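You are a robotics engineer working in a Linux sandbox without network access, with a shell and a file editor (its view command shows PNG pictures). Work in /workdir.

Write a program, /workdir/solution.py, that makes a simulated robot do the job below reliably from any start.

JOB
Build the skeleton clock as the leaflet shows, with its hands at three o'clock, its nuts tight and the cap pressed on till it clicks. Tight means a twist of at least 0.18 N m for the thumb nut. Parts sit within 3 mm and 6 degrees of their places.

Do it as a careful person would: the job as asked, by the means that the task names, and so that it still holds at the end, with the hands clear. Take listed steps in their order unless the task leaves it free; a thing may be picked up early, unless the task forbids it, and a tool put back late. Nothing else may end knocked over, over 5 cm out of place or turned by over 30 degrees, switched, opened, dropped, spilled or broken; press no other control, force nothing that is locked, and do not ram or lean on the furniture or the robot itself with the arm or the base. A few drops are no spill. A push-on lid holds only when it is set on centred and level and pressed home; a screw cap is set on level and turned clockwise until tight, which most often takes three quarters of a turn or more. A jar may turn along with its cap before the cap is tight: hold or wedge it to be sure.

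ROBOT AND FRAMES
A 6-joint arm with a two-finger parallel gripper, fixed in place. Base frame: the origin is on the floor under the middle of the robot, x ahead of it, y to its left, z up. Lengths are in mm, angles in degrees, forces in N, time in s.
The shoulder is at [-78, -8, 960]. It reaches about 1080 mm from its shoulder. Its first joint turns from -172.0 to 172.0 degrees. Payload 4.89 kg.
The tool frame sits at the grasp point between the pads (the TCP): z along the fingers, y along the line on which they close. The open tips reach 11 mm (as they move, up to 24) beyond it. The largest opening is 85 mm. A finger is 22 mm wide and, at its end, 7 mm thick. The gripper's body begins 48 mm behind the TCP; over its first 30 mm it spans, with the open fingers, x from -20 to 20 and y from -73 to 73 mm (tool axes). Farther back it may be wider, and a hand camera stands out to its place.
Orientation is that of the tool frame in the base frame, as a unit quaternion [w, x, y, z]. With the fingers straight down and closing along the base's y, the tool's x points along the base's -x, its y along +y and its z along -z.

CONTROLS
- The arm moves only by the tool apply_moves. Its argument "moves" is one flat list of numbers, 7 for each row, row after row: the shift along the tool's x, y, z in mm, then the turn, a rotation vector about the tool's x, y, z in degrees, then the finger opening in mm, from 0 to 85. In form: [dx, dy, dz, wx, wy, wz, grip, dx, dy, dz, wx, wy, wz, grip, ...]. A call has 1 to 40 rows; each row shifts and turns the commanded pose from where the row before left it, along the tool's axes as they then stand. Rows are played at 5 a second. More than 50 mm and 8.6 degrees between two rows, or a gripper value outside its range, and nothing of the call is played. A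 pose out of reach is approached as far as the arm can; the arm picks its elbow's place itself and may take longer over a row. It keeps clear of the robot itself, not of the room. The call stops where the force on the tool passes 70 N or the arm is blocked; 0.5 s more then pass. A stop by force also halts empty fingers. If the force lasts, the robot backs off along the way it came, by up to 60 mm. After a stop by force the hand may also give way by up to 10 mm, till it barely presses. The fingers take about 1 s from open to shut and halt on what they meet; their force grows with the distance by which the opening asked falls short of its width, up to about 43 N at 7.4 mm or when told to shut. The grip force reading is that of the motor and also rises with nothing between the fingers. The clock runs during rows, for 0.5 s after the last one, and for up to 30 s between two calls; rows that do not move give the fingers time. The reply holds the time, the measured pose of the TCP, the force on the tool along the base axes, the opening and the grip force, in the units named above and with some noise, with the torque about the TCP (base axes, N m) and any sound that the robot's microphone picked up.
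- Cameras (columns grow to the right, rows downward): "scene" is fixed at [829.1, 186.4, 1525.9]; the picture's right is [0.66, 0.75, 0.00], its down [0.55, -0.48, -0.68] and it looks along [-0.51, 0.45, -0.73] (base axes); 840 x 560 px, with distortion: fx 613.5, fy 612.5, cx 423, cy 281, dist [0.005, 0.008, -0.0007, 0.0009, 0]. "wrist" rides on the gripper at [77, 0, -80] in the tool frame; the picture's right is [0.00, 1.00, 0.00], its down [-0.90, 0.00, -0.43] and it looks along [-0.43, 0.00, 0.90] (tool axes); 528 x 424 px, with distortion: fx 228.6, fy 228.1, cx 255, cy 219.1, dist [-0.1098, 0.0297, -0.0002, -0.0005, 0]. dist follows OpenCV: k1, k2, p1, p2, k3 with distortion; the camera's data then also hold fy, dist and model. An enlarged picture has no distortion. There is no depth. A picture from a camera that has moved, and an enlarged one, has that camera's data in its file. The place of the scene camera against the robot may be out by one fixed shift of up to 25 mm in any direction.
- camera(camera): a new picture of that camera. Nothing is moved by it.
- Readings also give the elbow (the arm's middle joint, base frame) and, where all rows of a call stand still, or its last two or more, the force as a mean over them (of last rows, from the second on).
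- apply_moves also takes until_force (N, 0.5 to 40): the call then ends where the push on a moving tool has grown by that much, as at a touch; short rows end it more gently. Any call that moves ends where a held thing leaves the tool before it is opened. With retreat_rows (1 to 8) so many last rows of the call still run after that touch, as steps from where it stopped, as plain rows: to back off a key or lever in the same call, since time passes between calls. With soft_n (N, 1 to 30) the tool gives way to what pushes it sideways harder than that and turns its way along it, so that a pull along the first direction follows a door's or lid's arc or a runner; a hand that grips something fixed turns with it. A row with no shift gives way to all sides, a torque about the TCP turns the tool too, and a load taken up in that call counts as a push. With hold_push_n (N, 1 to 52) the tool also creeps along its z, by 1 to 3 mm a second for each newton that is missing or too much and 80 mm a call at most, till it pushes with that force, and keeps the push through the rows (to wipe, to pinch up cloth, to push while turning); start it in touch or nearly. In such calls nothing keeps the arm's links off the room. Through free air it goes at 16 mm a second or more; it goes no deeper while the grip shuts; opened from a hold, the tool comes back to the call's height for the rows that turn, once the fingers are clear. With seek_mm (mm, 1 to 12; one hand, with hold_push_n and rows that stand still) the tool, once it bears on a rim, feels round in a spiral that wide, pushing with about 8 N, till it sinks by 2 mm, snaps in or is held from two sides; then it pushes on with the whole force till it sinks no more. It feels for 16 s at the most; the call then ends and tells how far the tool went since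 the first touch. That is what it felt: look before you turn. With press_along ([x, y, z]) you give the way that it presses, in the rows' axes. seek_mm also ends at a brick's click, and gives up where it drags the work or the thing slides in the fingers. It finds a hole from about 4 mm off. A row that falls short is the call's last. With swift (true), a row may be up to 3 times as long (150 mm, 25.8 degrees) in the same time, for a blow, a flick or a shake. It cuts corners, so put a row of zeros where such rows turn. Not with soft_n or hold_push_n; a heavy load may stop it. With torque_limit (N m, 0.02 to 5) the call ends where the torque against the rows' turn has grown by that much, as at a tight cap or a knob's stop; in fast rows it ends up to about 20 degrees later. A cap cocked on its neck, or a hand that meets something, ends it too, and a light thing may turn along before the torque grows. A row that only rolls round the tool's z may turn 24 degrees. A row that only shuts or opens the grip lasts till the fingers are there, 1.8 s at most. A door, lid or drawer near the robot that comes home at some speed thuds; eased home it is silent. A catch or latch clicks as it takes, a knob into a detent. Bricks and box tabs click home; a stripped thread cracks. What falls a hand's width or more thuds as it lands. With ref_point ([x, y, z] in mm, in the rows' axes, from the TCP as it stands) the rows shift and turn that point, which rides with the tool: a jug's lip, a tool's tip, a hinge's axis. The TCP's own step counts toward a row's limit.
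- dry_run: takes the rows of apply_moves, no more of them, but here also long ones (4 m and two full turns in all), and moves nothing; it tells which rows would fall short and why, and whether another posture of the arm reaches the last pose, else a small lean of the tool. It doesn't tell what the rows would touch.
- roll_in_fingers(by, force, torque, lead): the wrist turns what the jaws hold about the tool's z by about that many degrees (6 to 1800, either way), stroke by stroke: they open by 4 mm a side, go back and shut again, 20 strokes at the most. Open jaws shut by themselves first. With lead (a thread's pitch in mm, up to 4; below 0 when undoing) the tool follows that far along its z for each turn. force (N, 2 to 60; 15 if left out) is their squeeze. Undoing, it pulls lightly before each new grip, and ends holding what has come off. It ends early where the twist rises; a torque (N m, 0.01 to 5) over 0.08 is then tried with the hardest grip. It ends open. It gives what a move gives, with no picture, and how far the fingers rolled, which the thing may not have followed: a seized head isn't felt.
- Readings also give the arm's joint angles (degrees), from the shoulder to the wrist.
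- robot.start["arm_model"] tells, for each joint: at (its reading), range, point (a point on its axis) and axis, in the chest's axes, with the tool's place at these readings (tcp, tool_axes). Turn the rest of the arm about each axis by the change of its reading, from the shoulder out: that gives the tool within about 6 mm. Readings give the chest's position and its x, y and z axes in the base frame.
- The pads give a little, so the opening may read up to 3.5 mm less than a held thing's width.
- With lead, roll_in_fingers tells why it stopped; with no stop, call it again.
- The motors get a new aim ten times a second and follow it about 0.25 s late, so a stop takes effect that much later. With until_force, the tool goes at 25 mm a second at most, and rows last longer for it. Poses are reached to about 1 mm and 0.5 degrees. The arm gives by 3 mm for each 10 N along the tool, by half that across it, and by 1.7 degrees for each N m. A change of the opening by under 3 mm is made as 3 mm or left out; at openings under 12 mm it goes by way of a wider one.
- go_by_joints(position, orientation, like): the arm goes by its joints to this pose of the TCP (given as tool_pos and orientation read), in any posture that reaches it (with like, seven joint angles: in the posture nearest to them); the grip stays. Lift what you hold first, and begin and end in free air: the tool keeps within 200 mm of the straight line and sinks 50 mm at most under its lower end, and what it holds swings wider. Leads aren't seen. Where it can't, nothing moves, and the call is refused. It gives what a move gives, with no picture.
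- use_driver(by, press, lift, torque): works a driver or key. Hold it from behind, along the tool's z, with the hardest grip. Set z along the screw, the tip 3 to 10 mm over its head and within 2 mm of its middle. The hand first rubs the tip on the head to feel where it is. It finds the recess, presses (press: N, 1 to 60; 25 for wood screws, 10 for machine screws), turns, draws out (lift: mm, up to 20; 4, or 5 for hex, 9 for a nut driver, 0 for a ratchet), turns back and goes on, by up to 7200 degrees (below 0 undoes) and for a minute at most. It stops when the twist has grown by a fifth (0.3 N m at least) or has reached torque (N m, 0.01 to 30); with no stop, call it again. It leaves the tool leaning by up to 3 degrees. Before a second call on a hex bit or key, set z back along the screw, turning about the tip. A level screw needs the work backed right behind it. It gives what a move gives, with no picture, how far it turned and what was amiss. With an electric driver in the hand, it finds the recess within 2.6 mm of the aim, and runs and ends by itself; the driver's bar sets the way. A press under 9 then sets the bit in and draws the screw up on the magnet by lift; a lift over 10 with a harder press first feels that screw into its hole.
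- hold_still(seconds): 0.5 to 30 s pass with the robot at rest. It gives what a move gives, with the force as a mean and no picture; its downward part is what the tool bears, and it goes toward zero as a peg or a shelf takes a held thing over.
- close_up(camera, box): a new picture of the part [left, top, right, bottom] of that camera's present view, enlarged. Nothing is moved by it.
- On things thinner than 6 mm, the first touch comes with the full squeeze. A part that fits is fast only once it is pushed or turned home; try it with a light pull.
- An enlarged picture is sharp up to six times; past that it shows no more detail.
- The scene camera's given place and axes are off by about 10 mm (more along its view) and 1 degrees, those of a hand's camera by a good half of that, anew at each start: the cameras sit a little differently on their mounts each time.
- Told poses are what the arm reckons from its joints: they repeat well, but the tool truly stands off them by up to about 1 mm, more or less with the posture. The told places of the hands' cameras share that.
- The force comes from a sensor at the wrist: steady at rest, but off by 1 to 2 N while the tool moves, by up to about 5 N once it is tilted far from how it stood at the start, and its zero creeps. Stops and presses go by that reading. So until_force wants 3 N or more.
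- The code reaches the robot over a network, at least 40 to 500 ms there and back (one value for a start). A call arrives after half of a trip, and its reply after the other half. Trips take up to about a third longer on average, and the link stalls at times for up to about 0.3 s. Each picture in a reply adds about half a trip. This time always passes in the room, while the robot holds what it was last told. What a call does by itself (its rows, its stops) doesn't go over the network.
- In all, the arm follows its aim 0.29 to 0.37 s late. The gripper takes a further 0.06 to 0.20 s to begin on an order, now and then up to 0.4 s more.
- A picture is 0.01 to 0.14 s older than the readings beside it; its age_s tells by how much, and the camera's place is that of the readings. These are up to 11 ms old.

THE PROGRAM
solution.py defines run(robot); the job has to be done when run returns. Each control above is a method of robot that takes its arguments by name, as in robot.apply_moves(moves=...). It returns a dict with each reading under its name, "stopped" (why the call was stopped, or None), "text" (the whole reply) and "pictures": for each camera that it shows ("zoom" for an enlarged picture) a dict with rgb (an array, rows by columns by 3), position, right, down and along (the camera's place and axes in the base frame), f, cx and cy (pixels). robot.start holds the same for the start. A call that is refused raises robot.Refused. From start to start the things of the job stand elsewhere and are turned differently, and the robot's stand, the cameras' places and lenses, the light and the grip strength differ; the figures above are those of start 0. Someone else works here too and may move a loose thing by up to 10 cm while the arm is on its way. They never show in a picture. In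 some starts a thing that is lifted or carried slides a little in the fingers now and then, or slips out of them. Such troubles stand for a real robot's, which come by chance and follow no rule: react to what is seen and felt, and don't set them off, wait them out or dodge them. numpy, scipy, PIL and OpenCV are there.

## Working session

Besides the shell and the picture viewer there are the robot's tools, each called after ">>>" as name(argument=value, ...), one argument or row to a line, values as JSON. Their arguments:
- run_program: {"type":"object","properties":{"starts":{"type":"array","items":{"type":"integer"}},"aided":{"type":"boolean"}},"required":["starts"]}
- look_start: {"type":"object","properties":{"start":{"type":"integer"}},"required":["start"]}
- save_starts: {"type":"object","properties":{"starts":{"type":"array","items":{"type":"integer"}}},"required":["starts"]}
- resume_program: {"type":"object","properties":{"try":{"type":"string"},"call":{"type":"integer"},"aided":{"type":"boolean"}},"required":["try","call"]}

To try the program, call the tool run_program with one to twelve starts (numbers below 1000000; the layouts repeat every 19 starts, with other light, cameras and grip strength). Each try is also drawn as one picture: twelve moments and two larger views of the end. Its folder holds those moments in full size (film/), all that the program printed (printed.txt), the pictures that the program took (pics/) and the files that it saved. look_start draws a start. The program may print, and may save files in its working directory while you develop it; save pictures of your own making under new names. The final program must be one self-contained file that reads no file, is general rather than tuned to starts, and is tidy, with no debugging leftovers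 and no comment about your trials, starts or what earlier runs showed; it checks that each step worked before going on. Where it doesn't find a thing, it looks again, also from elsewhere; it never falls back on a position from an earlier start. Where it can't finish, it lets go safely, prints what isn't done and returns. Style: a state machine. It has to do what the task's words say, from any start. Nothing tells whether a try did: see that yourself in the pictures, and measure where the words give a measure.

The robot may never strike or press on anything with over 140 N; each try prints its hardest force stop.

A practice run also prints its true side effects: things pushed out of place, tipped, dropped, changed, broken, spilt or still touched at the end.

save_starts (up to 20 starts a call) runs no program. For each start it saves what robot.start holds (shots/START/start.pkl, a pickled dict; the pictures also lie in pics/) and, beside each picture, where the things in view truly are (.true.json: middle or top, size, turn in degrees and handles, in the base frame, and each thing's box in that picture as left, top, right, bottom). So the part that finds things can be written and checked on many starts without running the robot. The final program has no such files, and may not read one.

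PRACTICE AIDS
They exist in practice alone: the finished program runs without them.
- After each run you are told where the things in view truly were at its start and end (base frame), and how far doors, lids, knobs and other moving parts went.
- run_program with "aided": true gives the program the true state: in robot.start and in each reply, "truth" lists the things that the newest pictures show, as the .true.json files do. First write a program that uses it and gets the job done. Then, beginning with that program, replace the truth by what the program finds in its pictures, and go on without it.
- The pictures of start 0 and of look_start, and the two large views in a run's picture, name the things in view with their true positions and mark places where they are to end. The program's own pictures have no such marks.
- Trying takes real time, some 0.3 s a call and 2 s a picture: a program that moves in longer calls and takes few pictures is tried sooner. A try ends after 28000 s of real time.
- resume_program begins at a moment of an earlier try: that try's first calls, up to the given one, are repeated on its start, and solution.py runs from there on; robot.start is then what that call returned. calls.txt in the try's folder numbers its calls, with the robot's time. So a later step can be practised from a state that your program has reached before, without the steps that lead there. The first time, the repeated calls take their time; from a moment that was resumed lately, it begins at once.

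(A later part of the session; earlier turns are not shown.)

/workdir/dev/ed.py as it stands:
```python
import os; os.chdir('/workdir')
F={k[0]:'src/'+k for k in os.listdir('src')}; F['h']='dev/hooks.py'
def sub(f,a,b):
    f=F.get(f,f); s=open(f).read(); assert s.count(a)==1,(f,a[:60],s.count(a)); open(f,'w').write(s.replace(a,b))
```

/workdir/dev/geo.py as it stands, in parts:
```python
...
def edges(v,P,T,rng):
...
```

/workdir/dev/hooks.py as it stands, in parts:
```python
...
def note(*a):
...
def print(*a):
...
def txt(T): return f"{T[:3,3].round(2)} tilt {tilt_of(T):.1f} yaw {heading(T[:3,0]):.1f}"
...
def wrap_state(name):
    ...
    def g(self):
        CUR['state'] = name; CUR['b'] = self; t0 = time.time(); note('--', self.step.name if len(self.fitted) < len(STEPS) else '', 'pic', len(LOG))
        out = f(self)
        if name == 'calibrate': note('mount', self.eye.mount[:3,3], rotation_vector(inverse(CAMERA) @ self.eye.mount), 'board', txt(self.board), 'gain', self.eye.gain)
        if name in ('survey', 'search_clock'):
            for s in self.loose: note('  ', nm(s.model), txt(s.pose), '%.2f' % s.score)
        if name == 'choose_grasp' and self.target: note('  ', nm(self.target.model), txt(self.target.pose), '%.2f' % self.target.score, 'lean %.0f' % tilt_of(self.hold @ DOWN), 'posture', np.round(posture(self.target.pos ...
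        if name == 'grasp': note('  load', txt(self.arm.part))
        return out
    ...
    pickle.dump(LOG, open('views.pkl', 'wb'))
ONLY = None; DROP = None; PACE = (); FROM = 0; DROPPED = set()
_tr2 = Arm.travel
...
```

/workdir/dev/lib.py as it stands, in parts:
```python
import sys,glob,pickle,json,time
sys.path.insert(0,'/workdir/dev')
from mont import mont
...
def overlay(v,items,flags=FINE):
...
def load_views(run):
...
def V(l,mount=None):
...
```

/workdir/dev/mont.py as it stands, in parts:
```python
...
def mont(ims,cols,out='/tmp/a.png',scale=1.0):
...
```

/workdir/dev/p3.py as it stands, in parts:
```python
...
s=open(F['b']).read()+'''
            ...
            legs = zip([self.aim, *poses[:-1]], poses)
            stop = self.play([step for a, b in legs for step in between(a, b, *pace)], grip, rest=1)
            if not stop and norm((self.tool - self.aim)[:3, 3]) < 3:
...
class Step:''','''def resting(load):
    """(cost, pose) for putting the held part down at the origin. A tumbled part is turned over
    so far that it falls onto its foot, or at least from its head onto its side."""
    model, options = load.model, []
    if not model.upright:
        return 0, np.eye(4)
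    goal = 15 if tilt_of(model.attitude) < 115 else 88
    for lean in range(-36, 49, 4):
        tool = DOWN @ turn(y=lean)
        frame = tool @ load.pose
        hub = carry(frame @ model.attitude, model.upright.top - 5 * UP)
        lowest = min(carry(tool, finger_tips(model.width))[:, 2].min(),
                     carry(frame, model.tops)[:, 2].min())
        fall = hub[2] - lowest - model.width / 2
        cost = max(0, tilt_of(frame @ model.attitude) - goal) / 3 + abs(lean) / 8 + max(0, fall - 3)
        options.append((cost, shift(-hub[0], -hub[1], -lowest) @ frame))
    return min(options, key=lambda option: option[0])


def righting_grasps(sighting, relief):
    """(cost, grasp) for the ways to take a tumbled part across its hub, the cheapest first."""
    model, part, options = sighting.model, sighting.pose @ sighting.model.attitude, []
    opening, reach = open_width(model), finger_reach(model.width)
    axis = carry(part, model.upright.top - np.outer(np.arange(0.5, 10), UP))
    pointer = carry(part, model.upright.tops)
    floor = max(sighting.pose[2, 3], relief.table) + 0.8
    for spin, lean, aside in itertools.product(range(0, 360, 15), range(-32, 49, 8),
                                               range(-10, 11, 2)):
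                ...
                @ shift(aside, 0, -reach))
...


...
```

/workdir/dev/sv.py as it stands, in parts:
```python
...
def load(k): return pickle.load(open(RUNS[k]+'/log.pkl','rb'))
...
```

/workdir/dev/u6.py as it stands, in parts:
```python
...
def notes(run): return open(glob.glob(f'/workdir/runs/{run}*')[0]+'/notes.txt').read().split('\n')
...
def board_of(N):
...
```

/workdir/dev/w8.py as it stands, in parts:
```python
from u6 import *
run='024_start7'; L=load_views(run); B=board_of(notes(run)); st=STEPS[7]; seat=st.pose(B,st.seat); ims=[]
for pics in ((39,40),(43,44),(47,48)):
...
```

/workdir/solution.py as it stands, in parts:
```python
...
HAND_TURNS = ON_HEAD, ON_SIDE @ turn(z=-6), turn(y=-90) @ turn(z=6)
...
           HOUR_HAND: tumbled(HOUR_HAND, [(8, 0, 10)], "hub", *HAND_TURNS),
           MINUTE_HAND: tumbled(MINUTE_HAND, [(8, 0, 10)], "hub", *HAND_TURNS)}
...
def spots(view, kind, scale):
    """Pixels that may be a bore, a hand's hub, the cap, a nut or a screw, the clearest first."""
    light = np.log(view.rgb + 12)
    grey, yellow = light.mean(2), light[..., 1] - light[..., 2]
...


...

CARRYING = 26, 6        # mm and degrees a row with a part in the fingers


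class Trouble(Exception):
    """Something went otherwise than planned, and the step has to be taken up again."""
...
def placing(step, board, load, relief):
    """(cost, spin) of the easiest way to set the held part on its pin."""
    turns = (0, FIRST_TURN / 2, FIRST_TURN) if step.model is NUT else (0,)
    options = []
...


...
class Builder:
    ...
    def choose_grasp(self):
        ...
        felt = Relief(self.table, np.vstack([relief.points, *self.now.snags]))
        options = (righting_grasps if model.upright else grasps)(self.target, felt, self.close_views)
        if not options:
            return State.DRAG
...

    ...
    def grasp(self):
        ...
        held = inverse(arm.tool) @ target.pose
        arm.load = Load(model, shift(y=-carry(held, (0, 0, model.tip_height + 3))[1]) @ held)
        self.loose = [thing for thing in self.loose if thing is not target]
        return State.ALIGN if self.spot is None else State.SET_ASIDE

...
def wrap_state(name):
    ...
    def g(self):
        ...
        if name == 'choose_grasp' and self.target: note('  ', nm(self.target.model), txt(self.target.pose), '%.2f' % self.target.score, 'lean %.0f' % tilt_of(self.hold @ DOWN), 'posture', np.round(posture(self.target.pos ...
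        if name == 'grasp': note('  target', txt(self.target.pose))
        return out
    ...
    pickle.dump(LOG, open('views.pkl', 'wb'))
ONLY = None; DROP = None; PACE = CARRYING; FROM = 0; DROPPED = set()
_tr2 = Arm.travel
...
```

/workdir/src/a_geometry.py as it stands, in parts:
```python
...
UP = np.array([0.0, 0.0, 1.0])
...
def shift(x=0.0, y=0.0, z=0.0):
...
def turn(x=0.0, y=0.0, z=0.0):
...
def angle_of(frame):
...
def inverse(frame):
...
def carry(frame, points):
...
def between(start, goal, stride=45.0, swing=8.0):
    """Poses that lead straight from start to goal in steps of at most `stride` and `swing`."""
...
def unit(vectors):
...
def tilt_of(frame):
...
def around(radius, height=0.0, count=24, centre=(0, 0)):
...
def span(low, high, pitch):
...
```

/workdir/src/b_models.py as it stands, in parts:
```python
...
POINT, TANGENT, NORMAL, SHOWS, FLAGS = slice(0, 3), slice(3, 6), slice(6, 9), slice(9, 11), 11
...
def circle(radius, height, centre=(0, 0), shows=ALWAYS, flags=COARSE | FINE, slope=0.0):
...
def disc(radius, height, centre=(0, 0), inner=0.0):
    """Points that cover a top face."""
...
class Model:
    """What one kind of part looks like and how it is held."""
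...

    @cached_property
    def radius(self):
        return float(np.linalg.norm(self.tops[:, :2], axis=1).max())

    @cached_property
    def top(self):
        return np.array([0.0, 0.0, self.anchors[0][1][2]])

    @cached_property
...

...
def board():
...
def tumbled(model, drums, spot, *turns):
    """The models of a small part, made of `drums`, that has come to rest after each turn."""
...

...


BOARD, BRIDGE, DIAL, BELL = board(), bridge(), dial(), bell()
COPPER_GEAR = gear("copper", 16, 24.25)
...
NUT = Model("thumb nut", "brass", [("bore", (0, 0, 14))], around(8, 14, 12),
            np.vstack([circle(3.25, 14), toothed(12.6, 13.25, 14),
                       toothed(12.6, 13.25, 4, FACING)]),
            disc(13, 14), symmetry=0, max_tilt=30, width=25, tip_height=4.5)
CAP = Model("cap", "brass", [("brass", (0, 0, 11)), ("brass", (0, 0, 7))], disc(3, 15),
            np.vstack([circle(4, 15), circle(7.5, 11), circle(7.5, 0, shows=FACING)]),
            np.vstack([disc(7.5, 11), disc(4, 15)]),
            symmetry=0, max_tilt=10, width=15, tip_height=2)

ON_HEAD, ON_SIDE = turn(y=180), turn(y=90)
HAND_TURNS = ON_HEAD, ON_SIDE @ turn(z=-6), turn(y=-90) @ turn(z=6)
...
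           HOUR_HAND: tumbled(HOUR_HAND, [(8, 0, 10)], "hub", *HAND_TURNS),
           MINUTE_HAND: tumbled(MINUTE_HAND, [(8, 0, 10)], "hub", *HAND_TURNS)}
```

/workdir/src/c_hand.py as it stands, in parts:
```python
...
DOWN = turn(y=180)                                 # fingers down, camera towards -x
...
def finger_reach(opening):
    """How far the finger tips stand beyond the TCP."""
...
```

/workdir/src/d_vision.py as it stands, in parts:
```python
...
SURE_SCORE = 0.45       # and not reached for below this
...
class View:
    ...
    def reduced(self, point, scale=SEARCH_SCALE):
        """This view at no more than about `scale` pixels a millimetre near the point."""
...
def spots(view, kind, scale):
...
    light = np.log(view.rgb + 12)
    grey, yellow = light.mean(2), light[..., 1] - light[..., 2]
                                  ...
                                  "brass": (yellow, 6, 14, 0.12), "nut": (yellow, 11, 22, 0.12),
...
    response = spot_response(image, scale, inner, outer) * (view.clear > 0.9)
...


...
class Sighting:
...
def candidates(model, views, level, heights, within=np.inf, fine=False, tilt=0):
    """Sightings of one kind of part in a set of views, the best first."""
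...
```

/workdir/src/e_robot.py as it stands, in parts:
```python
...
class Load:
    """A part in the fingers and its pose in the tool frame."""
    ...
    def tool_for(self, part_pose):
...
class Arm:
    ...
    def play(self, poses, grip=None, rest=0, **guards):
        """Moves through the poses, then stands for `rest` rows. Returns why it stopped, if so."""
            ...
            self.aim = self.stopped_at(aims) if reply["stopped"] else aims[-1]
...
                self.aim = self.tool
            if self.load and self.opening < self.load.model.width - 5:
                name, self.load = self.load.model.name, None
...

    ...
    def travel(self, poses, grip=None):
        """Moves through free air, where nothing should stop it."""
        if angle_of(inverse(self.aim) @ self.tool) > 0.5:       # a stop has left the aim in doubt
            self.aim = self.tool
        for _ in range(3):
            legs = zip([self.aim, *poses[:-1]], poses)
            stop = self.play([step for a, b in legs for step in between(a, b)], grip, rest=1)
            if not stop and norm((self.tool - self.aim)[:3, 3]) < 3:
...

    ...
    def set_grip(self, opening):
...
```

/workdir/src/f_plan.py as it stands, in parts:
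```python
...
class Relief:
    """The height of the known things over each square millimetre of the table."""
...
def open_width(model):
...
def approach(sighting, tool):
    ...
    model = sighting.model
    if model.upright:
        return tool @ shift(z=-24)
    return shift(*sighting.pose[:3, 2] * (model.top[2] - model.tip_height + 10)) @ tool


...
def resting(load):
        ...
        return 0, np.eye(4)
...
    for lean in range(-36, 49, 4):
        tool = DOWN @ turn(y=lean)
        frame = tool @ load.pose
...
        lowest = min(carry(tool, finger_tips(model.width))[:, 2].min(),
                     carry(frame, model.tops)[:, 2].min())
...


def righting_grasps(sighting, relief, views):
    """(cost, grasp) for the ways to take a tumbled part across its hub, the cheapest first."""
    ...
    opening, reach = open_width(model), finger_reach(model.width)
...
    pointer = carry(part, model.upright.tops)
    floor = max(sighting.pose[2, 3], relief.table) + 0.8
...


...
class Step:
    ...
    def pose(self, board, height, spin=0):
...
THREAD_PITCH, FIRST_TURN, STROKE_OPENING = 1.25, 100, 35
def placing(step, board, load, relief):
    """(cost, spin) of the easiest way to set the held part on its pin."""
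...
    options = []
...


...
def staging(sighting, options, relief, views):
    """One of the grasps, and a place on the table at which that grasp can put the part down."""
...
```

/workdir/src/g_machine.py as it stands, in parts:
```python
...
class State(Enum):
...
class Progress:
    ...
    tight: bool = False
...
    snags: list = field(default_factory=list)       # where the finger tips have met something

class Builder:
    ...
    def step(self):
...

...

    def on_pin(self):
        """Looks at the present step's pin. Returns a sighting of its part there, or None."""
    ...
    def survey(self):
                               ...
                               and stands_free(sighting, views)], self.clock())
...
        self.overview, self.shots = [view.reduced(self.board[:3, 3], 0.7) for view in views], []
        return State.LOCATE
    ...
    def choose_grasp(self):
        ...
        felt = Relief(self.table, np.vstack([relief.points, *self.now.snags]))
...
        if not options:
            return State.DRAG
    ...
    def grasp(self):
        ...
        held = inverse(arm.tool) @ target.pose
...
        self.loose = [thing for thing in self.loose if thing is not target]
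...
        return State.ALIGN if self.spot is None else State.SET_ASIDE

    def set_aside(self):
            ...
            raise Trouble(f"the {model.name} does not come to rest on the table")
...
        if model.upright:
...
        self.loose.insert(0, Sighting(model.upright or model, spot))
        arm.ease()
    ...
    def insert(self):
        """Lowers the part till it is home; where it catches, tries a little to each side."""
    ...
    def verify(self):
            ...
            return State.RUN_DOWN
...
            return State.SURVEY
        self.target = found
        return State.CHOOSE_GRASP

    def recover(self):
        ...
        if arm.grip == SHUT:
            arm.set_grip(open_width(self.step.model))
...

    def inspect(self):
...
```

```bash
cd /workdir/dev && cat > /tmp/e.py <<'E'
import sys; sys.path.insert(0,'/workdir/dev')
from ed import *
# pace, aim
sub('e','''CARRYING = 26, 6        # mm and degrees a row with a part in the fingers


''','''
''')
sub('e','''        if angle_of(inverse(self.aim) @ self.tool) > 0.5:       # a stop has left the aim in doubt
            self.aim = self.tool
        pace = CARRYING if self.load else ()
''','''        if angle_of(inverse(self.aim) @ self.tool) > 0.5:       # a stop has left the aim in doubt
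            self.aim = self.tool
''')
sub('e','between(a, b, *pace)]','between(a, b)]')
sub('e','''            if self.load and self.opening <''','''            if angle_of(inverse(self.aim) @ self.tool) > 5:         # a joint has reached its end
                self.aim = self.tool
            if self.load and self.opening <''')
sub('h','PACE = CARRYING','PACE = ()')
sub('f','turns = (0, FIRST_TURN / 2, FIRST_TURN) if step.model is NUT else (0,)','turns = span(0, FIRST_TURN, 20) if step.model is NUT else (0,)')
# recovery order
sub('g','''    snags: list''','''    searched: bool = False          # the table has been looked over since the part was last held
    snags: list''')
sub('g','''        self.overview, self.shots = [view''','''        self.now.searched = True
        self.overview, self.shots = [view''')
sub('g','''        self.loose = [thing for thing in self.loose if thing is not target]
''','''        self.loose = [thing for thing in self.loose if thing is not target]
        self.target, self.now.searched = None, False
''')
sub('g','''        self.target = found
        return State.CHOOSE_GRASP
''','''        if found.score < SURE_SCORE and not now.searched:
            return State.SURVEY
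        self.target = found
        return State.CHOOSE_GRASP
''')
sub('g','''            arm.set_grip(open_width(self.step.model))
        return State.VERIFY
''','''            arm.set_grip(open_width(self.step.model))
        return State.SURVEY if self.target else State.VERIFY
''')
sub('h',"note('  target', txt(self.target.pose))","note('  load', txt(self.arm.part))")
# upturned bell
sub('b','''    @cached_property
    def body(self):''','''    @cached_property
    def waist(self):
        """The point of its axis that lies between the pads."""
        if self.upright:
            return carry(self.attitude, self.upright.waist)
        return (self.tip_height + 3) * UP

    @cached_property
    def body(self):''')
sub('b','''BOARD, BRIDGE, DIAL, BELL = board()''','''def upturned_bell():
    attitude = shift(z=21) @ ON_HEAD
    return Model(BELL.name, BELL.colour, [("bore", (0, 0, 2.2)), ("rim", (0, 0, 21))],
                 around(16, 5, 16), np.vstack([circle(28, 21), circle(25.8, 21), circle(3.5, 2.2)]),
                 carry(attitude, np.vstack([BELL.edges[:, POINT], disc(28, 0)])), symmetry=0,
                 max_tilt=24, width=BELL.width, upright=BELL, attitude=attitude)


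BOARD, BRIDGE, DIAL, BELL = board()''')
sub('b','''            symmetry=0, max_tilt=10, width=15, tip_height=2)


ON_HEAD''','''            symmetry=0, max_tilt=10, width=15, tip_height=2)

ON_HEAD''')
sub('b','''TUMBLED = {NUT: tumbled(NUT, [(7, 0, 5, ()), (13, 5, 14)], "nut", ON_HEAD, ON_SIDE),
           CAP: tumbled(CAP, [(7.5, 0, 11), (4, 11, 15, ())], "brass", ON_HEAD, ON_SIDE, turn(y=131)),
''','''CAP_TURNS = ON_HEAD, ON_SIDE, turn(y=131)
TUMBLED = {BELL: [upturned_bell()],
           NUT: tumbled(NUT, [(7, 0, 5, ()), (13, 5, 14)], "nut", ON_HEAD, ON_SIDE),
           CAP: tumbled(CAP, [(7.5, 0, 11), (4, 11, 15, ())], "brass", *CAP_TURNS),
''')
sub('d','''    """Pixels that may be a bore, a hand's hub, the cap, a nut or a screw, the clearest first."""
''','''    """Pixels that may be the middle of a round thing of this kind, the clearest first."""
''')
sub('d','''"screw": (grey, 2.6, 6.5, 0.2)}[kind]''','''"rim": (-grey, 25, 29, 0.05), "screw": (grey, 2.6, 6.5, 0.2)}[kind]''')
sub('f','''        hub = carry(frame @ model.attitude, model.upright.top - 5 * UP)
''','''        hub = carry(frame, model.waist)
''')
sub('f','''    goal = 15 if tilt_of(model.attitude) < 115 else 88
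''','''    goal = 15 if tilt_of(model.attitude) < 115 else 80
''')
sub('f','''    axis = carry(part, model.upright.top - np.outer(np.arange(0.5, 10), UP))
''','''    axis = carry(part, model.upright.waist + np.outer(np.arange(-4.5, 5), UP))
''')
sub('g','''        arm.load = Load(model, shift(y=-carry(held, (0, 0, model.tip_height + 3))[1]) @ held)
''','''        arm.load = Load(model, shift(y=-carry(held, model.waist)[1]) @ held)
''')
sub('g','''        if model.upright:
            spot = shift(*carry(spot, model.top)[:2], self.table)
''','''        if model.upright is BELL:
            self.roll_over()
        if model.upright:
            spot = shift(*carry(arm.part, model.waist)[:2], self.table)
''')
sub('g','''    def on_pin(self):''','''    def roll_over(self):
        """Tips the held part, which stands on its rim, towards its foot; it turns in the pads."""
        arm, model = self.arm, self.arm.load.model
        back = -unit((arm.part @ model.attitude)[:3, 2] * [1, 1, 0])
        arc = np.radians(span(0, 50, 4))[:, None]
        ways = model.width / 2 * (np.sin(arc) * back + (np.cos(arc) - 1) * UP) - 3 * UP
        arm.play([shift(*way) @ arm.aim for way in ways], until_force=35)

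    def on_pin(self):''')
sub('g','''        options = (righting_grasps if model.upright else grasps)(self.target, felt, self.close_views)
''','''        planner = righting_grasps if model.upright else grasps
        options = planner(self.target, felt, self.close_views)
''')
E
python3 /tmp/e.py; cat > w10.py <<'E'
from u6 import *
def nm(m): return m.name + (' [%.0f]' % tilt_of(m.attitude) if m.upright else '')
UB=TUMBLED[BELL][0]; ims=[]
run='026_start64'; L=load_views(run); B=board_of(notes(run))
for first in (118,140):
    views=[V(L[i]) for i in range(first,first+13)]; t=time.time()
    c=candidates(UB,views,shift(z=B[2,3]),span(0,21,3)); print([('%.2f'%s.score,txt(s.pose)) for s in c[:5]],time.time()-t)
vs=[V(L[i]) for i in (131,132)]
for m in (BELL,UB):
    c=candidates(m,vs,shift(52,690,B[2,3]),span(0,21,3),40,fine=True); print(nm(m),[('%.2f'%s.score,txt(s.pose)) for s in c[:2]])
ims+=[overlay(v,[(c[0].model,c[0].pose)]) for v in vs]; s=c[0]
rel=Relief(B[2,3],Sighting(BOARD,B).tops); t=time.time(); o=righting_grasps(s,rel,vs); g,spot=staging(s,o,rel,[v.reduced(B[:3,3],0.7) for v in views]); load=Load(UB,inverse(g))
print(len(o),time.time()-t,'lean',tilt_of(s.pose@g@DOWN),tilt_of(load.tool_for(spot)@DOWN),'left',tilt_of(spot@UB.attitude),'waist in tool',carry(load.pose,UB.waist),finger_reach(56),'cam z',(s.pose@g)[2,0],load.tool_for(spot)[2,0])
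for run,pics,at in (('024_start7',(47,48),(328,813)),('024_start7',(36,37),(-139,731)),('024_start1',(50,51),(374,559))):
    L=load_views(run); vs=[V(L[i]) for i in pics]
    for m in (BELL,UB):
        c=candidates(m,vs,shift(*at,740),span(0,21,3),40,fine=True); print(run,nm(m),[('%.2f'%s.score,txt(s.pose)) for s in c[:1]])
    if pics[0]==47: ims+=[overlay(v,[(s.model,s.pose) for s in c[:1]]) for v in vs]
mont(ims,4,scale=0.7)
E
python3 w10.py
```

```text
[('0.68', '[ 53.13 686.68 740.61] tilt 0.8 yaw 0.0'), ('0.68', '[ 53.14 686.7  740.56] tilt 0.8 yaw 0.0'), ('0.68', '[ 53.13 686.7  740.55] tilt 0.8 yaw 0.0'), ('0.32', '[ 284.11 1127.34  743.68] tilt 22.6 yaw 2.9'), ('0.29', '[263.   948.99 739.16] tilt 11.5 yaw 0.3')] 2.015132188796997
[('0.69', '[ 53.01 686.79 740.08] tilt 0.6 yaw 0.0'), ('0.69', '[ 53.01 686.79 740.06] tilt 0.5 yaw 0.0'), ('0.69', '[ 53.01 686.79 740.06] tilt 0.6 yaw 0.0'), ('0.69', '[ 53.   686.79 740.07] tilt 0.6 yaw 0.0'), ('0.35', '[547.36 990.95 740.49] tilt 26.3 yaw 0.6')] 1.3064327239990234
bell [('0.44', '[ 56.3  689.21 741.08] tilt 16.1 yaw -0.7'), ('0.44', '[ 48.52 687.81 745.28] tilt 14.3 yaw -0.2')]
bell [180] [('0.73', '[ 52.8  686.83 740.1 ] tilt 0.4 yaw -0.0'), ('0.73', '[ 52.8  686.84 740.1 ] tilt 0.4 yaw -0.0')]
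2483 14.49934458732605 lean 39.999999999999986 36.000000000000014 left 104.10062540990822 waist in tool [-8.   -0.   13.08] 20.083267300539625 cam z 0.6427876096865393 -0.5877852522924732
024_start7 bell [('0.69', '[327.46 813.57 740.03] tilt 1.4 yaw -1.8')]
024_start7 bell [180] [('0.61', '[327.53 813.13 758.23] tilt 0.5 yaw 0.0')]
024_start7 bell [('0.74', '[-139.43  731.75  740.08] tilt 0.6 yaw -0.1')]
024_start7 bell [180] [('0.41', '[-147.63  731.61  744.27] tilt 19.4 yaw -0.3')]
024_start1 bell [('0.79', '[374.14 558.81 739.56] tilt 0.2 yaw 0.2')]
024_start1 bell [180] [('0.41', '[369.26 564.43 740.09] tilt 17.7 yaw 1.7')]
```

View /tmp/a.png

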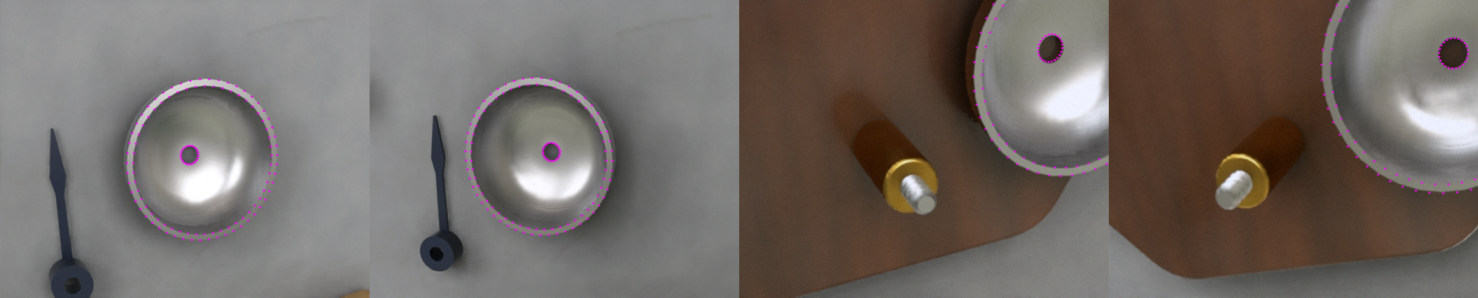

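```bash
cd /workdir && wc -l src/*.py && cat build.sh && cat src/a_geometry.py src/b_models.py
```

```text
  125 src/a_geometry.py
  251 src/b_models.py
   96 src/c_hand.py
  396 src/d_vision.py
  232 src/e_robot.py
  390 src/f_plan.py
  593 src/g_machine.py
 2083 total
#!/bin/bash
# build.sh [final | python line for the hooks]
cd /workdir
if [ "$1" = final ]; then cat src/*.py > solution.py; else cat src/*.py dev/hooks.py > solution.py; echo "$1" >> solution.py; fi
python3 -c "import runpy,os,shutil; os.chdir('/tmp'); runpy.run_path('/workdir/solution.py')" && wc -l solution.py
"""Builds the skeleton clock of the leaflet and sets its hands to three o'clock.

Parts are found with the wrist camera by fitting edge models to its pictures, measured again
in the fingers, fed onto their pins under a force guard and checked before the next step.
Lengths are in mm and angles in degrees; a pose is a 4 x 4 matrix in the base frame.
"""
import itertools
import math
from contextlib import suppress
from dataclasses import dataclass, field
from enum import Enum, auto
from functools import cache, cached_property

import cv2
import numpy as np
from scipy.ndimage import maximum_filter1d
from scipy.optimize import least_squares
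from scipy.spatial import ConvexHull
from scipy.spatial.transform import Rotation

# --------------------------------------------------------------------------- geometry

UP = np.array([0.0, 0.0, 1.0])


def pose(rotation=np.eye(3), position=(0, 0, 0)):
    out = np.eye(4)
    out[:3, :3], out[:3, 3] = rotation, position
    return out


def shift(x=0.0, y=0.0, z=0.0):
    return pose(position=(x, y, z))


def rotation(vector):
    return Rotation.from_rotvec(np.asarray(vector, float), degrees=True).as_matrix()


def turn(x=0.0, y=0.0, z=0.0):
    return pose(rotation((x, y, z)))


def rotation_vector(matrix):
    return Rotation.from_matrix(matrix[:3, :3]).as_rotvec(degrees=True)


def angle_of(frame):
    return norm(rotation_vector(frame))


def inverse(frame):
    return pose(frame[:3, :3].T, -frame[:3, :3].T @ frame[:3, 3])


def carry(frame, points):
    return np.asarray(points, float) @ frame[:3, :3].T + frame[:3, 3]


def nudged(frame, step):
    """The pose after a shift step[:3] and a turn step[3:6] along its own axes."""
    return frame @ pose(rotation(step[3:6]), step[:3])


def raised(frame, height):
    return shift(z=height) @ frame


def spun(frame, angle, centre):
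    """The pose turned anticlockwise about the vertical through `centre`."""
    return shift(*centre) @ turn(z=angle) @ shift(*-centre) @ frame


def between(start, goal, stride=45.0, swing=8.0):
    """Poses that lead straight from start to goal in steps of at most `stride` and `swing`."""
    way = inverse(start) @ goal
    step = np.r_[way[:3, 3], rotation_vector(way)]
    count = max(1, math.ceil(max(norm(step[:3]) / stride, norm(step[3:]) / swing)))
    return [nudged(start, step * (i + 1) / count) for i in range(count)]


def norm(vector):
    return float(np.linalg.norm(vector))


def unit(vectors):
    return vectors / np.maximum(np.linalg.norm(vectors, axis=-1, keepdims=True), 1e-9)


def wrap(angle, period=360.0):
    return (angle + period / 2) % period - period / 2


def heading(vector):
    return math.degrees(math.atan2(vector[1], vector[0]))


def angle_between(a, b):
    return math.degrees(math.acos(np.clip(unit(a) @ unit(b), -1, 1)))


def tilt_of(frame):
    return angle_between(frame[:3, 2], UP)


def aligned(frame, own, wanted, pivot):
    """The pose turned about one of its points so that direction `own` becomes `wanted`."""
    swing = pose(rotation(unit(np.cross(own, wanted)) * angle_between(own, wanted)))
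    centre = carry(frame, pivot)
    return shift(*centre) @ swing @ shift(*-centre) @ frame


def around(radius, height=0.0, count=24, centre=(0, 0)):
    angles = (np.arange(count) + 0.5) * 2 * np.pi / count
    return np.stack([centre[0] + radius * np.cos(angles), centre[1] + radius * np.sin(angles),
                     np.full(count, float(height))], axis=1)


def grid(xs, ys, zs):
    return np.array(list(itertools.product(xs, ys, zs)), float)


def span(low, high, pitch):
    return np.linspace(low, high, max(2, math.ceil((high - low) / pitch) + 1))


# --------------------------------------------------------------------------- the clock's parts
# A part's frame has its origin at the foot of its bore and z up the bore. The board's origin
# lies on the table under the centre arbor, with x towards three o'clock and y towards twelve.

SCREWS = np.array([[85, 38, 20.5], [-85, 38, 20.5], [-85, -78, 20.5], [85, -78, 20.5]])
BOARD_OUTLINE = [(-100, -98.5), (100, -98.5), (100, 73), (45, 145.5), (-45, 145.5), (-100, 73)]
PLATE_OUTLINE = [(-93.1, -87.6), (93.1, -87.6), (93.1, 47.6), (-93.1, 47.6)]
ARBOR, PIN_A, PIN_B = (0, 0, 99), (-13.7, -46, 37.6), (18, -31.2, 44.7)
LEFT_STUD, RIGHT_STUD, BELL_STUD = (-83, 0, 70), (83, 0, 70), (0, 108, 62)
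DIAL_MARK = np.array([0, 57.7, 5.2])

# An edge sample is a row: point, tangent, surface normal, the range of (normal . direction to
# the camera) in which it shows, and its flags. On a smooth face it has no tangent of its own.
POINT, TANGENT, NORMAL, SHOWS, FLAGS = slice(0, 3), slice(3, 6), slice(6, 9), slice(9, 11), 11
COARSE, FINE, ROUND = 1, 2, 4
ALWAYS, FACING, AVERTED, GRAZING = (-2, 2), (0.1, 2), (-2, -0.2), (-0.1, 0.1)


def samples(points, tangents, normals, shows, flags):
    return np.hstack([points, tangents, normals, np.tile([*shows, flags], (len(points), 1))])


def circle(radius, height, centre=(0, 0), shows=ALWAYS, flags=COARSE | FINE, slope=0.0):
    count = int(10 + 8 * math.sqrt(radius))
    outward = around(1, 0, count)
    normals = outward * math.cos(slope) + UP * math.sin(slope)
    flags |= ROUND if centre == (0, 0) else 0
    tangents = np.cross(UP, outward) * (shows is not GRAZING)
    return samples(around(radius, height, count, centre), tangents, normals, shows, flags)


def toothed(root, crest, height, shows=ALWAYS):
    return np.vstack([circle((root + crest) / 2, height, shows=shows, flags=COARSE),
                      circle(root, height, shows=shows, flags=FINE),
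                      circle(crest, height, shows=shows, flags=FINE)])


def outline(corners, height, pitch, shows=ALWAYS):
    """Edge samples along a polygon whose corners run anticlockwise."""
    corners = np.array([[x, y, height] for x, y in corners], float)
    rows = []
    for a, b in zip(corners, np.roll(corners, -1, axis=0)):
        count = round(norm(b - a) / pitch)
        tangents = np.tile(unit(b - a), (count, 1))
        points = a + np.outer((np.arange(count) + 0.5) / max(count, 1), b - a)
        rows.append(samples(points, tangents, np.cross(tangents, UP), shows, COARSE | FINE))
    return np.vstack(rows)


def rectangle(half_x, half_y):
    return [(-half_x, -half_y), (half_x, -half_y), (half_x, half_y), (-half_x, half_y)]


def disc(radius, height, centre=(0, 0), inner=0.0):
    """Points that cover a top face."""
    rings = [around(r, height, int(3 * r) + 1, centre) for r in span(inner, radius, 2)]
    return np.vstack(rings)


def slab(corners, height):
    corners = np.array(corners, np.float32)
    low, high = corners.min(0), corners.max(0)
    points = grid(span(low[0], high[0], 2), span(low[1], high[1], 2), [height])
    inside = [cv2.pointPolygonTest(corners, (x, y), True) > -1 for x, y, _ in points]
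    return points[inside]


@dataclass(eq=False)
class Model:
    """What one kind of part looks like and how it is held."""
    name: str
    colour: str                   # colour class of `face`
    anchors: list                 # (kind of spot in a picture, the point that it marks)
    face: np.ndarray              # points of the top face
    edges: np.ndarray
    tops: np.ndarray              # points that cover it as seen from above
    symmetry: float               # it looks the same after this turn; 0 if round
    hub: tuple = (0, 0)           # radius and top of a boss that hides edges below it
    max_tilt: float = 0           # how far it may lean where it lies
    width: float = 0              # between the pads
    tip_height: float = 0         # of the finger tips above the part's foot
    upright: "Model" = None       # if it has tumbled: the model of the same part standing,
    attitude: np.ndarray = None   # and the pose of that model in this one's frame

    @cached_property
    def radius(self):
        return float(np.linalg.norm(self.tops[:, :2], axis=1).max())

    @cached_property
    def top(self):
        return np.array([0.0, 0.0, self.anchors[0][1][2]])

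    @cached_property
    def waist(self):
        """The point of its axis that lies between the pads."""
        if self.upright:
            return carry(self.attitude, self.upright.waist)
        return (self.tip_height + 3) * UP

    @cached_property
    def body(self):
        """Points that enclose it: its top faces and their shadow at its foot."""
        some = self.tops[::len(self.tops) // 400 + 1]
        return np.vstack([some, some * [1, 1, 0]])

    def edges_with(self, flags):
        return self.edges[self.edges[:, FLAGS].astype(int) & flags == flags]


def gear(colour, height, root):
    wheel, crest = height - 12, root + 1.75
    holes = [circle(5.35, wheel, tuple(c[:2])) for c in around(16.5, count=5)]
    return Model(f"{colour} gear", colour, [("bore", (0, 0, height))],
                 np.vstack([around(5.5, height, 8), around(23, wheel, 16)]),
                 np.vstack([circle(3.2, height), toothed(root, crest, wheel), *holes,
                            toothed(root, crest, wheel - 4, FACING)]),
                 np.vstack([disc(crest, wheel), disc(8.75, height)]),
                 symmetry=72, hub=(8.75, height), max_tilt=45, width=16, tip_height=wheel + 1.5)


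def hand(name, half_outline):
    corners = half_outline + [(-x, y) for x, y in reversed(half_outline)]
    edges = np.vstack([circle(3.2, 10), circle(8, 10), circle(8, 0, shows=FACING),
                       outline(corners, 1.2, 2.5)])
    edges = edges[(edges[:, FLAGS] >= ROUND) | (edges[:, 1] > 8.5)]
    return Model(name, "blued", [("bore", (0, 0, 10)), ("hub", (0, 0, 6))], around(5.6, 10, 12),
                 edges, np.vstack([disc(8, 10), slab(corners, 1.5)]),
                 symmetry=360, hub=(8, 10), max_tilt=20, width=16, tip_height=2.5)


def bell():
    power, dome = 2.7, []
    for arc in np.radians(np.arange(3, 88, 7)):
        r, z = math.cos(arc) ** (2 / power), math.sin(arc) ** (2 / power)
        slope = math.atan2(28 * z ** (power - 1), 21 * r ** (power - 1))
        dome.append(circle(28.1 * r, 21 * z, shows=GRAZING, slope=slope))
    hole = [circle(3.5, 21), circle(3.5, 18.8, shows=AVERTED)]
    return Model("bell", "steel", [("bore", (0, 0, 21))], around(16, 17, 16),
                 np.vstack([*hole, *hole, circle(28, 0, shows=FACING), *dome]),
                 np.vstack([disc(28, 12), disc(20, 21)]),
                 symmetry=0, max_tilt=20, width=56, tip_height=0.2)


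def bridge():
    holes = [circle(3.4, 6, (x, 0)) for x in (0, -83, 83)]
    corners = rectangle(96, 13)
    return Model("bridge", "steel", [("bore", (0, 0, 6)), ("bore", (83, 0, 6))],
                 grid((-65, -40, -15, 15, 40, 65), (-7, 7), [6]),
                 np.vstack([*holes, outline(corners, 6, 5), outline(corners, 0, 10, FACING)]),
                 slab(corners, 6), symmetry=180, max_tilt=20, width=26, tip_height=-3)


def dial():
    bar = outline(rectangle(95, 11), 3, 4)
    reach = np.linalg.norm(bar[:, :2], axis=1)
    bar = bar[(reach > 64) | ((reach > 14) & (reach < 37))]
    edges = [circle(3.2, 14), circle(10, 14), circle(39, 5.2), circle(62, 5.2), bar,
             circle(3.4, 3, (-83, 0)), circle(3.4, 3, (83, 0))]
    return Model("dial", "white", [("bore", (0, 0, 14))], around(55, 5.2, 36),
                 np.vstack(edges),
                 np.vstack([disc(62, 5.2, inner=39), disc(10, 14), slab(rectangle(95, 11), 3)]),
                 symmetry=180, hub=(10, 14), max_tilt=30, width=20, tip_height=4)


def board():
    pins = [disc(3, z, (x, y))
            for x, y, z in (ARBOR, PIN_A, PIN_B, LEFT_STUD, RIGHT_STUD, BELL_STUD)]
    posts = [disc(8, 50, (x, y)) for x, y, _ in (LEFT_STUD, RIGHT_STUD, BELL_STUD)]
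    screws = [disc(3, z, (x, y)) for x, y, z in SCREWS]
    return Model("backboard", "black", [("screw", screw) for screw in SCREWS],
                 grid((-70, 70), (-70, -45, 25), [18.3]),
                 np.vstack([outline(PLATE_OUTLINE, 18.3, 8), outline(BOARD_OUTLINE, 16, 8)]),
                 np.vstack([slab(BOARD_OUTLINE, 18.3), *pins, *posts, *screws]), symmetry=360)


def drum(radius, low, high, ends=(-1, 1)):
    """The edges of a cylinder as they show from any side; `ends` are the faces that stand out."""
    outward = around(1, count=36)
    rims = [circle(radius, height, shows=FACING) for height in (low, high)]
    rims += [circle(radius, high if end > 0 else low, shows=FACING, slope=end * math.pi / 2)
             for end in ends]
    sides = [samples(radius * outward + height * UP, np.tile(UP, (36, 1)), outward, GRAZING,
                     COARSE | FINE) for height in span(low + 0.7, high - 0.7, 1.2)]
    return np.vstack(rims + sides)


def tumbled(model, drums, spot, *turns):
    """The models of a small part, made of `drums`, that has come to rest after each turn."""
    top = model.top[2]
    rows = [drum(*sizes) for sizes in drums] + [circle(3.2, 0, shows=FACING, slope=-math.pi / 2)]
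    if model is not CAP:
        rows.append(circle(3.2, top, shows=FACING, slope=math.pi / 2))
    pointer = model.edges[model.edges[:, FLAGS] < ROUND]
    rows = np.vstack(rows)
    solid = np.vstack([model.tops] + [around(radius, height) for radius, low, high, *_ in drums
                                      for height in span(low, high, 2)])
    models = []
    for way in turns:
        attitude = way @ shift(z=5 - top)
        attitude = raised(attitude, -carry(attitude, solid)[:, 2].min())
        sightlines = rows[:, None, POINT] + span(1, 25, 1)[:, None] * attitude[2, :3]
        out, up = np.linalg.norm(sightlines[..., :2], axis=2), sightlines[..., 2]
        hidden = sum((out < radius - 1) & (up > low + 1) & (up < high - 1)
                     for radius, low, high, *_ in drums).any(1)
        averted = rows[:, NORMAL] @ attitude[2, :3] < -0.6
        edges = np.vstack([rows[~hidden & ~averted], pointer])
        edges = edges[abs(edges[:, TANGENT] @ attitude[2, :3]) < 0.95]
        edges = np.hstack([carry(attitude, edges[:, POINT]), carry(way, edges[:, TANGENT]),
                           carry(way, edges[:, NORMAL]), edges[:, SHOWS.start:]])
        on_head, middle = tilt_of(way) > 179, carry(attitude, (0, 0, top - 5))
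        anchors = ([("bore", (0, 0, attitude[2, 3]))] if on_head else
                   [(spot, middle + off) for off in (0, *around(1.5, count=4))])
        models.append(Model(model.name, model.colour, anchors,
                            carry(attitude, around(5.5, top - 5, 12)), edges,
                            carry(attitude, solid), model.symmetry if on_head else 360,
                            max_tilt=16, width=model.width, upright=model, attitude=attitude))
    return models


def upturned_bell():
    attitude = shift(z=21) @ ON_HEAD
    return Model(BELL.name, BELL.colour, [("bore", (0, 0, 2.2)), ("rim", (0, 0, 21))],
                 around(16, 5, 16), np.vstack([circle(28, 21), circle(25.8, 21), circle(3.5, 2.2)]),
                 carry(attitude, np.vstack([BELL.edges[:, POINT], disc(28, 0)])), symmetry=0,
                 max_tilt=24, width=BELL.width, upright=BELL, attitude=attitude)


BOARD, BRIDGE, DIAL, BELL = board(), bridge(), dial(), bell()
COPPER_GEAR = gear("copper", 16, 24.25)
STEEL_GEAR = gear("steel", 23, 25.25)
BRASS_GEAR = gear("brass", 30, 26.25)
HOUR_HAND = hand("hour hand", [(1.8, 7), (1.5, 22), (5.4, 27), (0.4, 38)])
MINUTE_HAND = hand("minute hand", [(2.1, 7), (1.4, 32), (3, 40), (0.4, 56)])
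NUT = Model("thumb nut", "brass", [("bore", (0, 0, 14))], around(8, 14, 12),
            np.vstack([circle(3.25, 14), toothed(12.6, 13.25, 14),
                       toothed(12.6, 13.25, 4, FACING)]),
            disc(13, 14), symmetry=0, max_tilt=30, width=25, tip_height=4.5)
CAP = Model("cap", "brass", [("brass", (0, 0, 11)), ("brass", (0, 0, 7))], disc(3, 15),
            np.vstack([circle(4, 15), circle(7.5, 11), circle(7.5, 0, shows=FACING)]),
            np.vstack([disc(7.5, 11), disc(4, 15)]),
            symmetry=0, max_tilt=10, width=15, tip_height=2)

ON_HEAD, ON_SIDE = turn(y=180), turn(y=90)
HAND_TURNS = ON_HEAD, ON_SIDE @ turn(z=-6), turn(y=-90) @ turn(z=6)
CAP_TURNS = ON_HEAD, ON_SIDE, turn(y=131)
TUMBLED = {BELL: [upturned_bell()],
           NUT: tumbled(NUT, [(7, 0, 5, ()), (13, 5, 14)], "nut", ON_HEAD, ON_SIDE),
           CAP: tumbled(CAP, [(7.5, 0, 11), (4, 11, 15, ())], "brass", *CAP_TURNS),
           HOUR_HAND: tumbled(HOUR_HAND, [(8, 0, 10)], "hub", *HAND_TURNS),
           MINUTE_HAND: tumbled(MINUTE_HAND, [(8, 0, 10)], "hub", *HAND_TURNS)}
```

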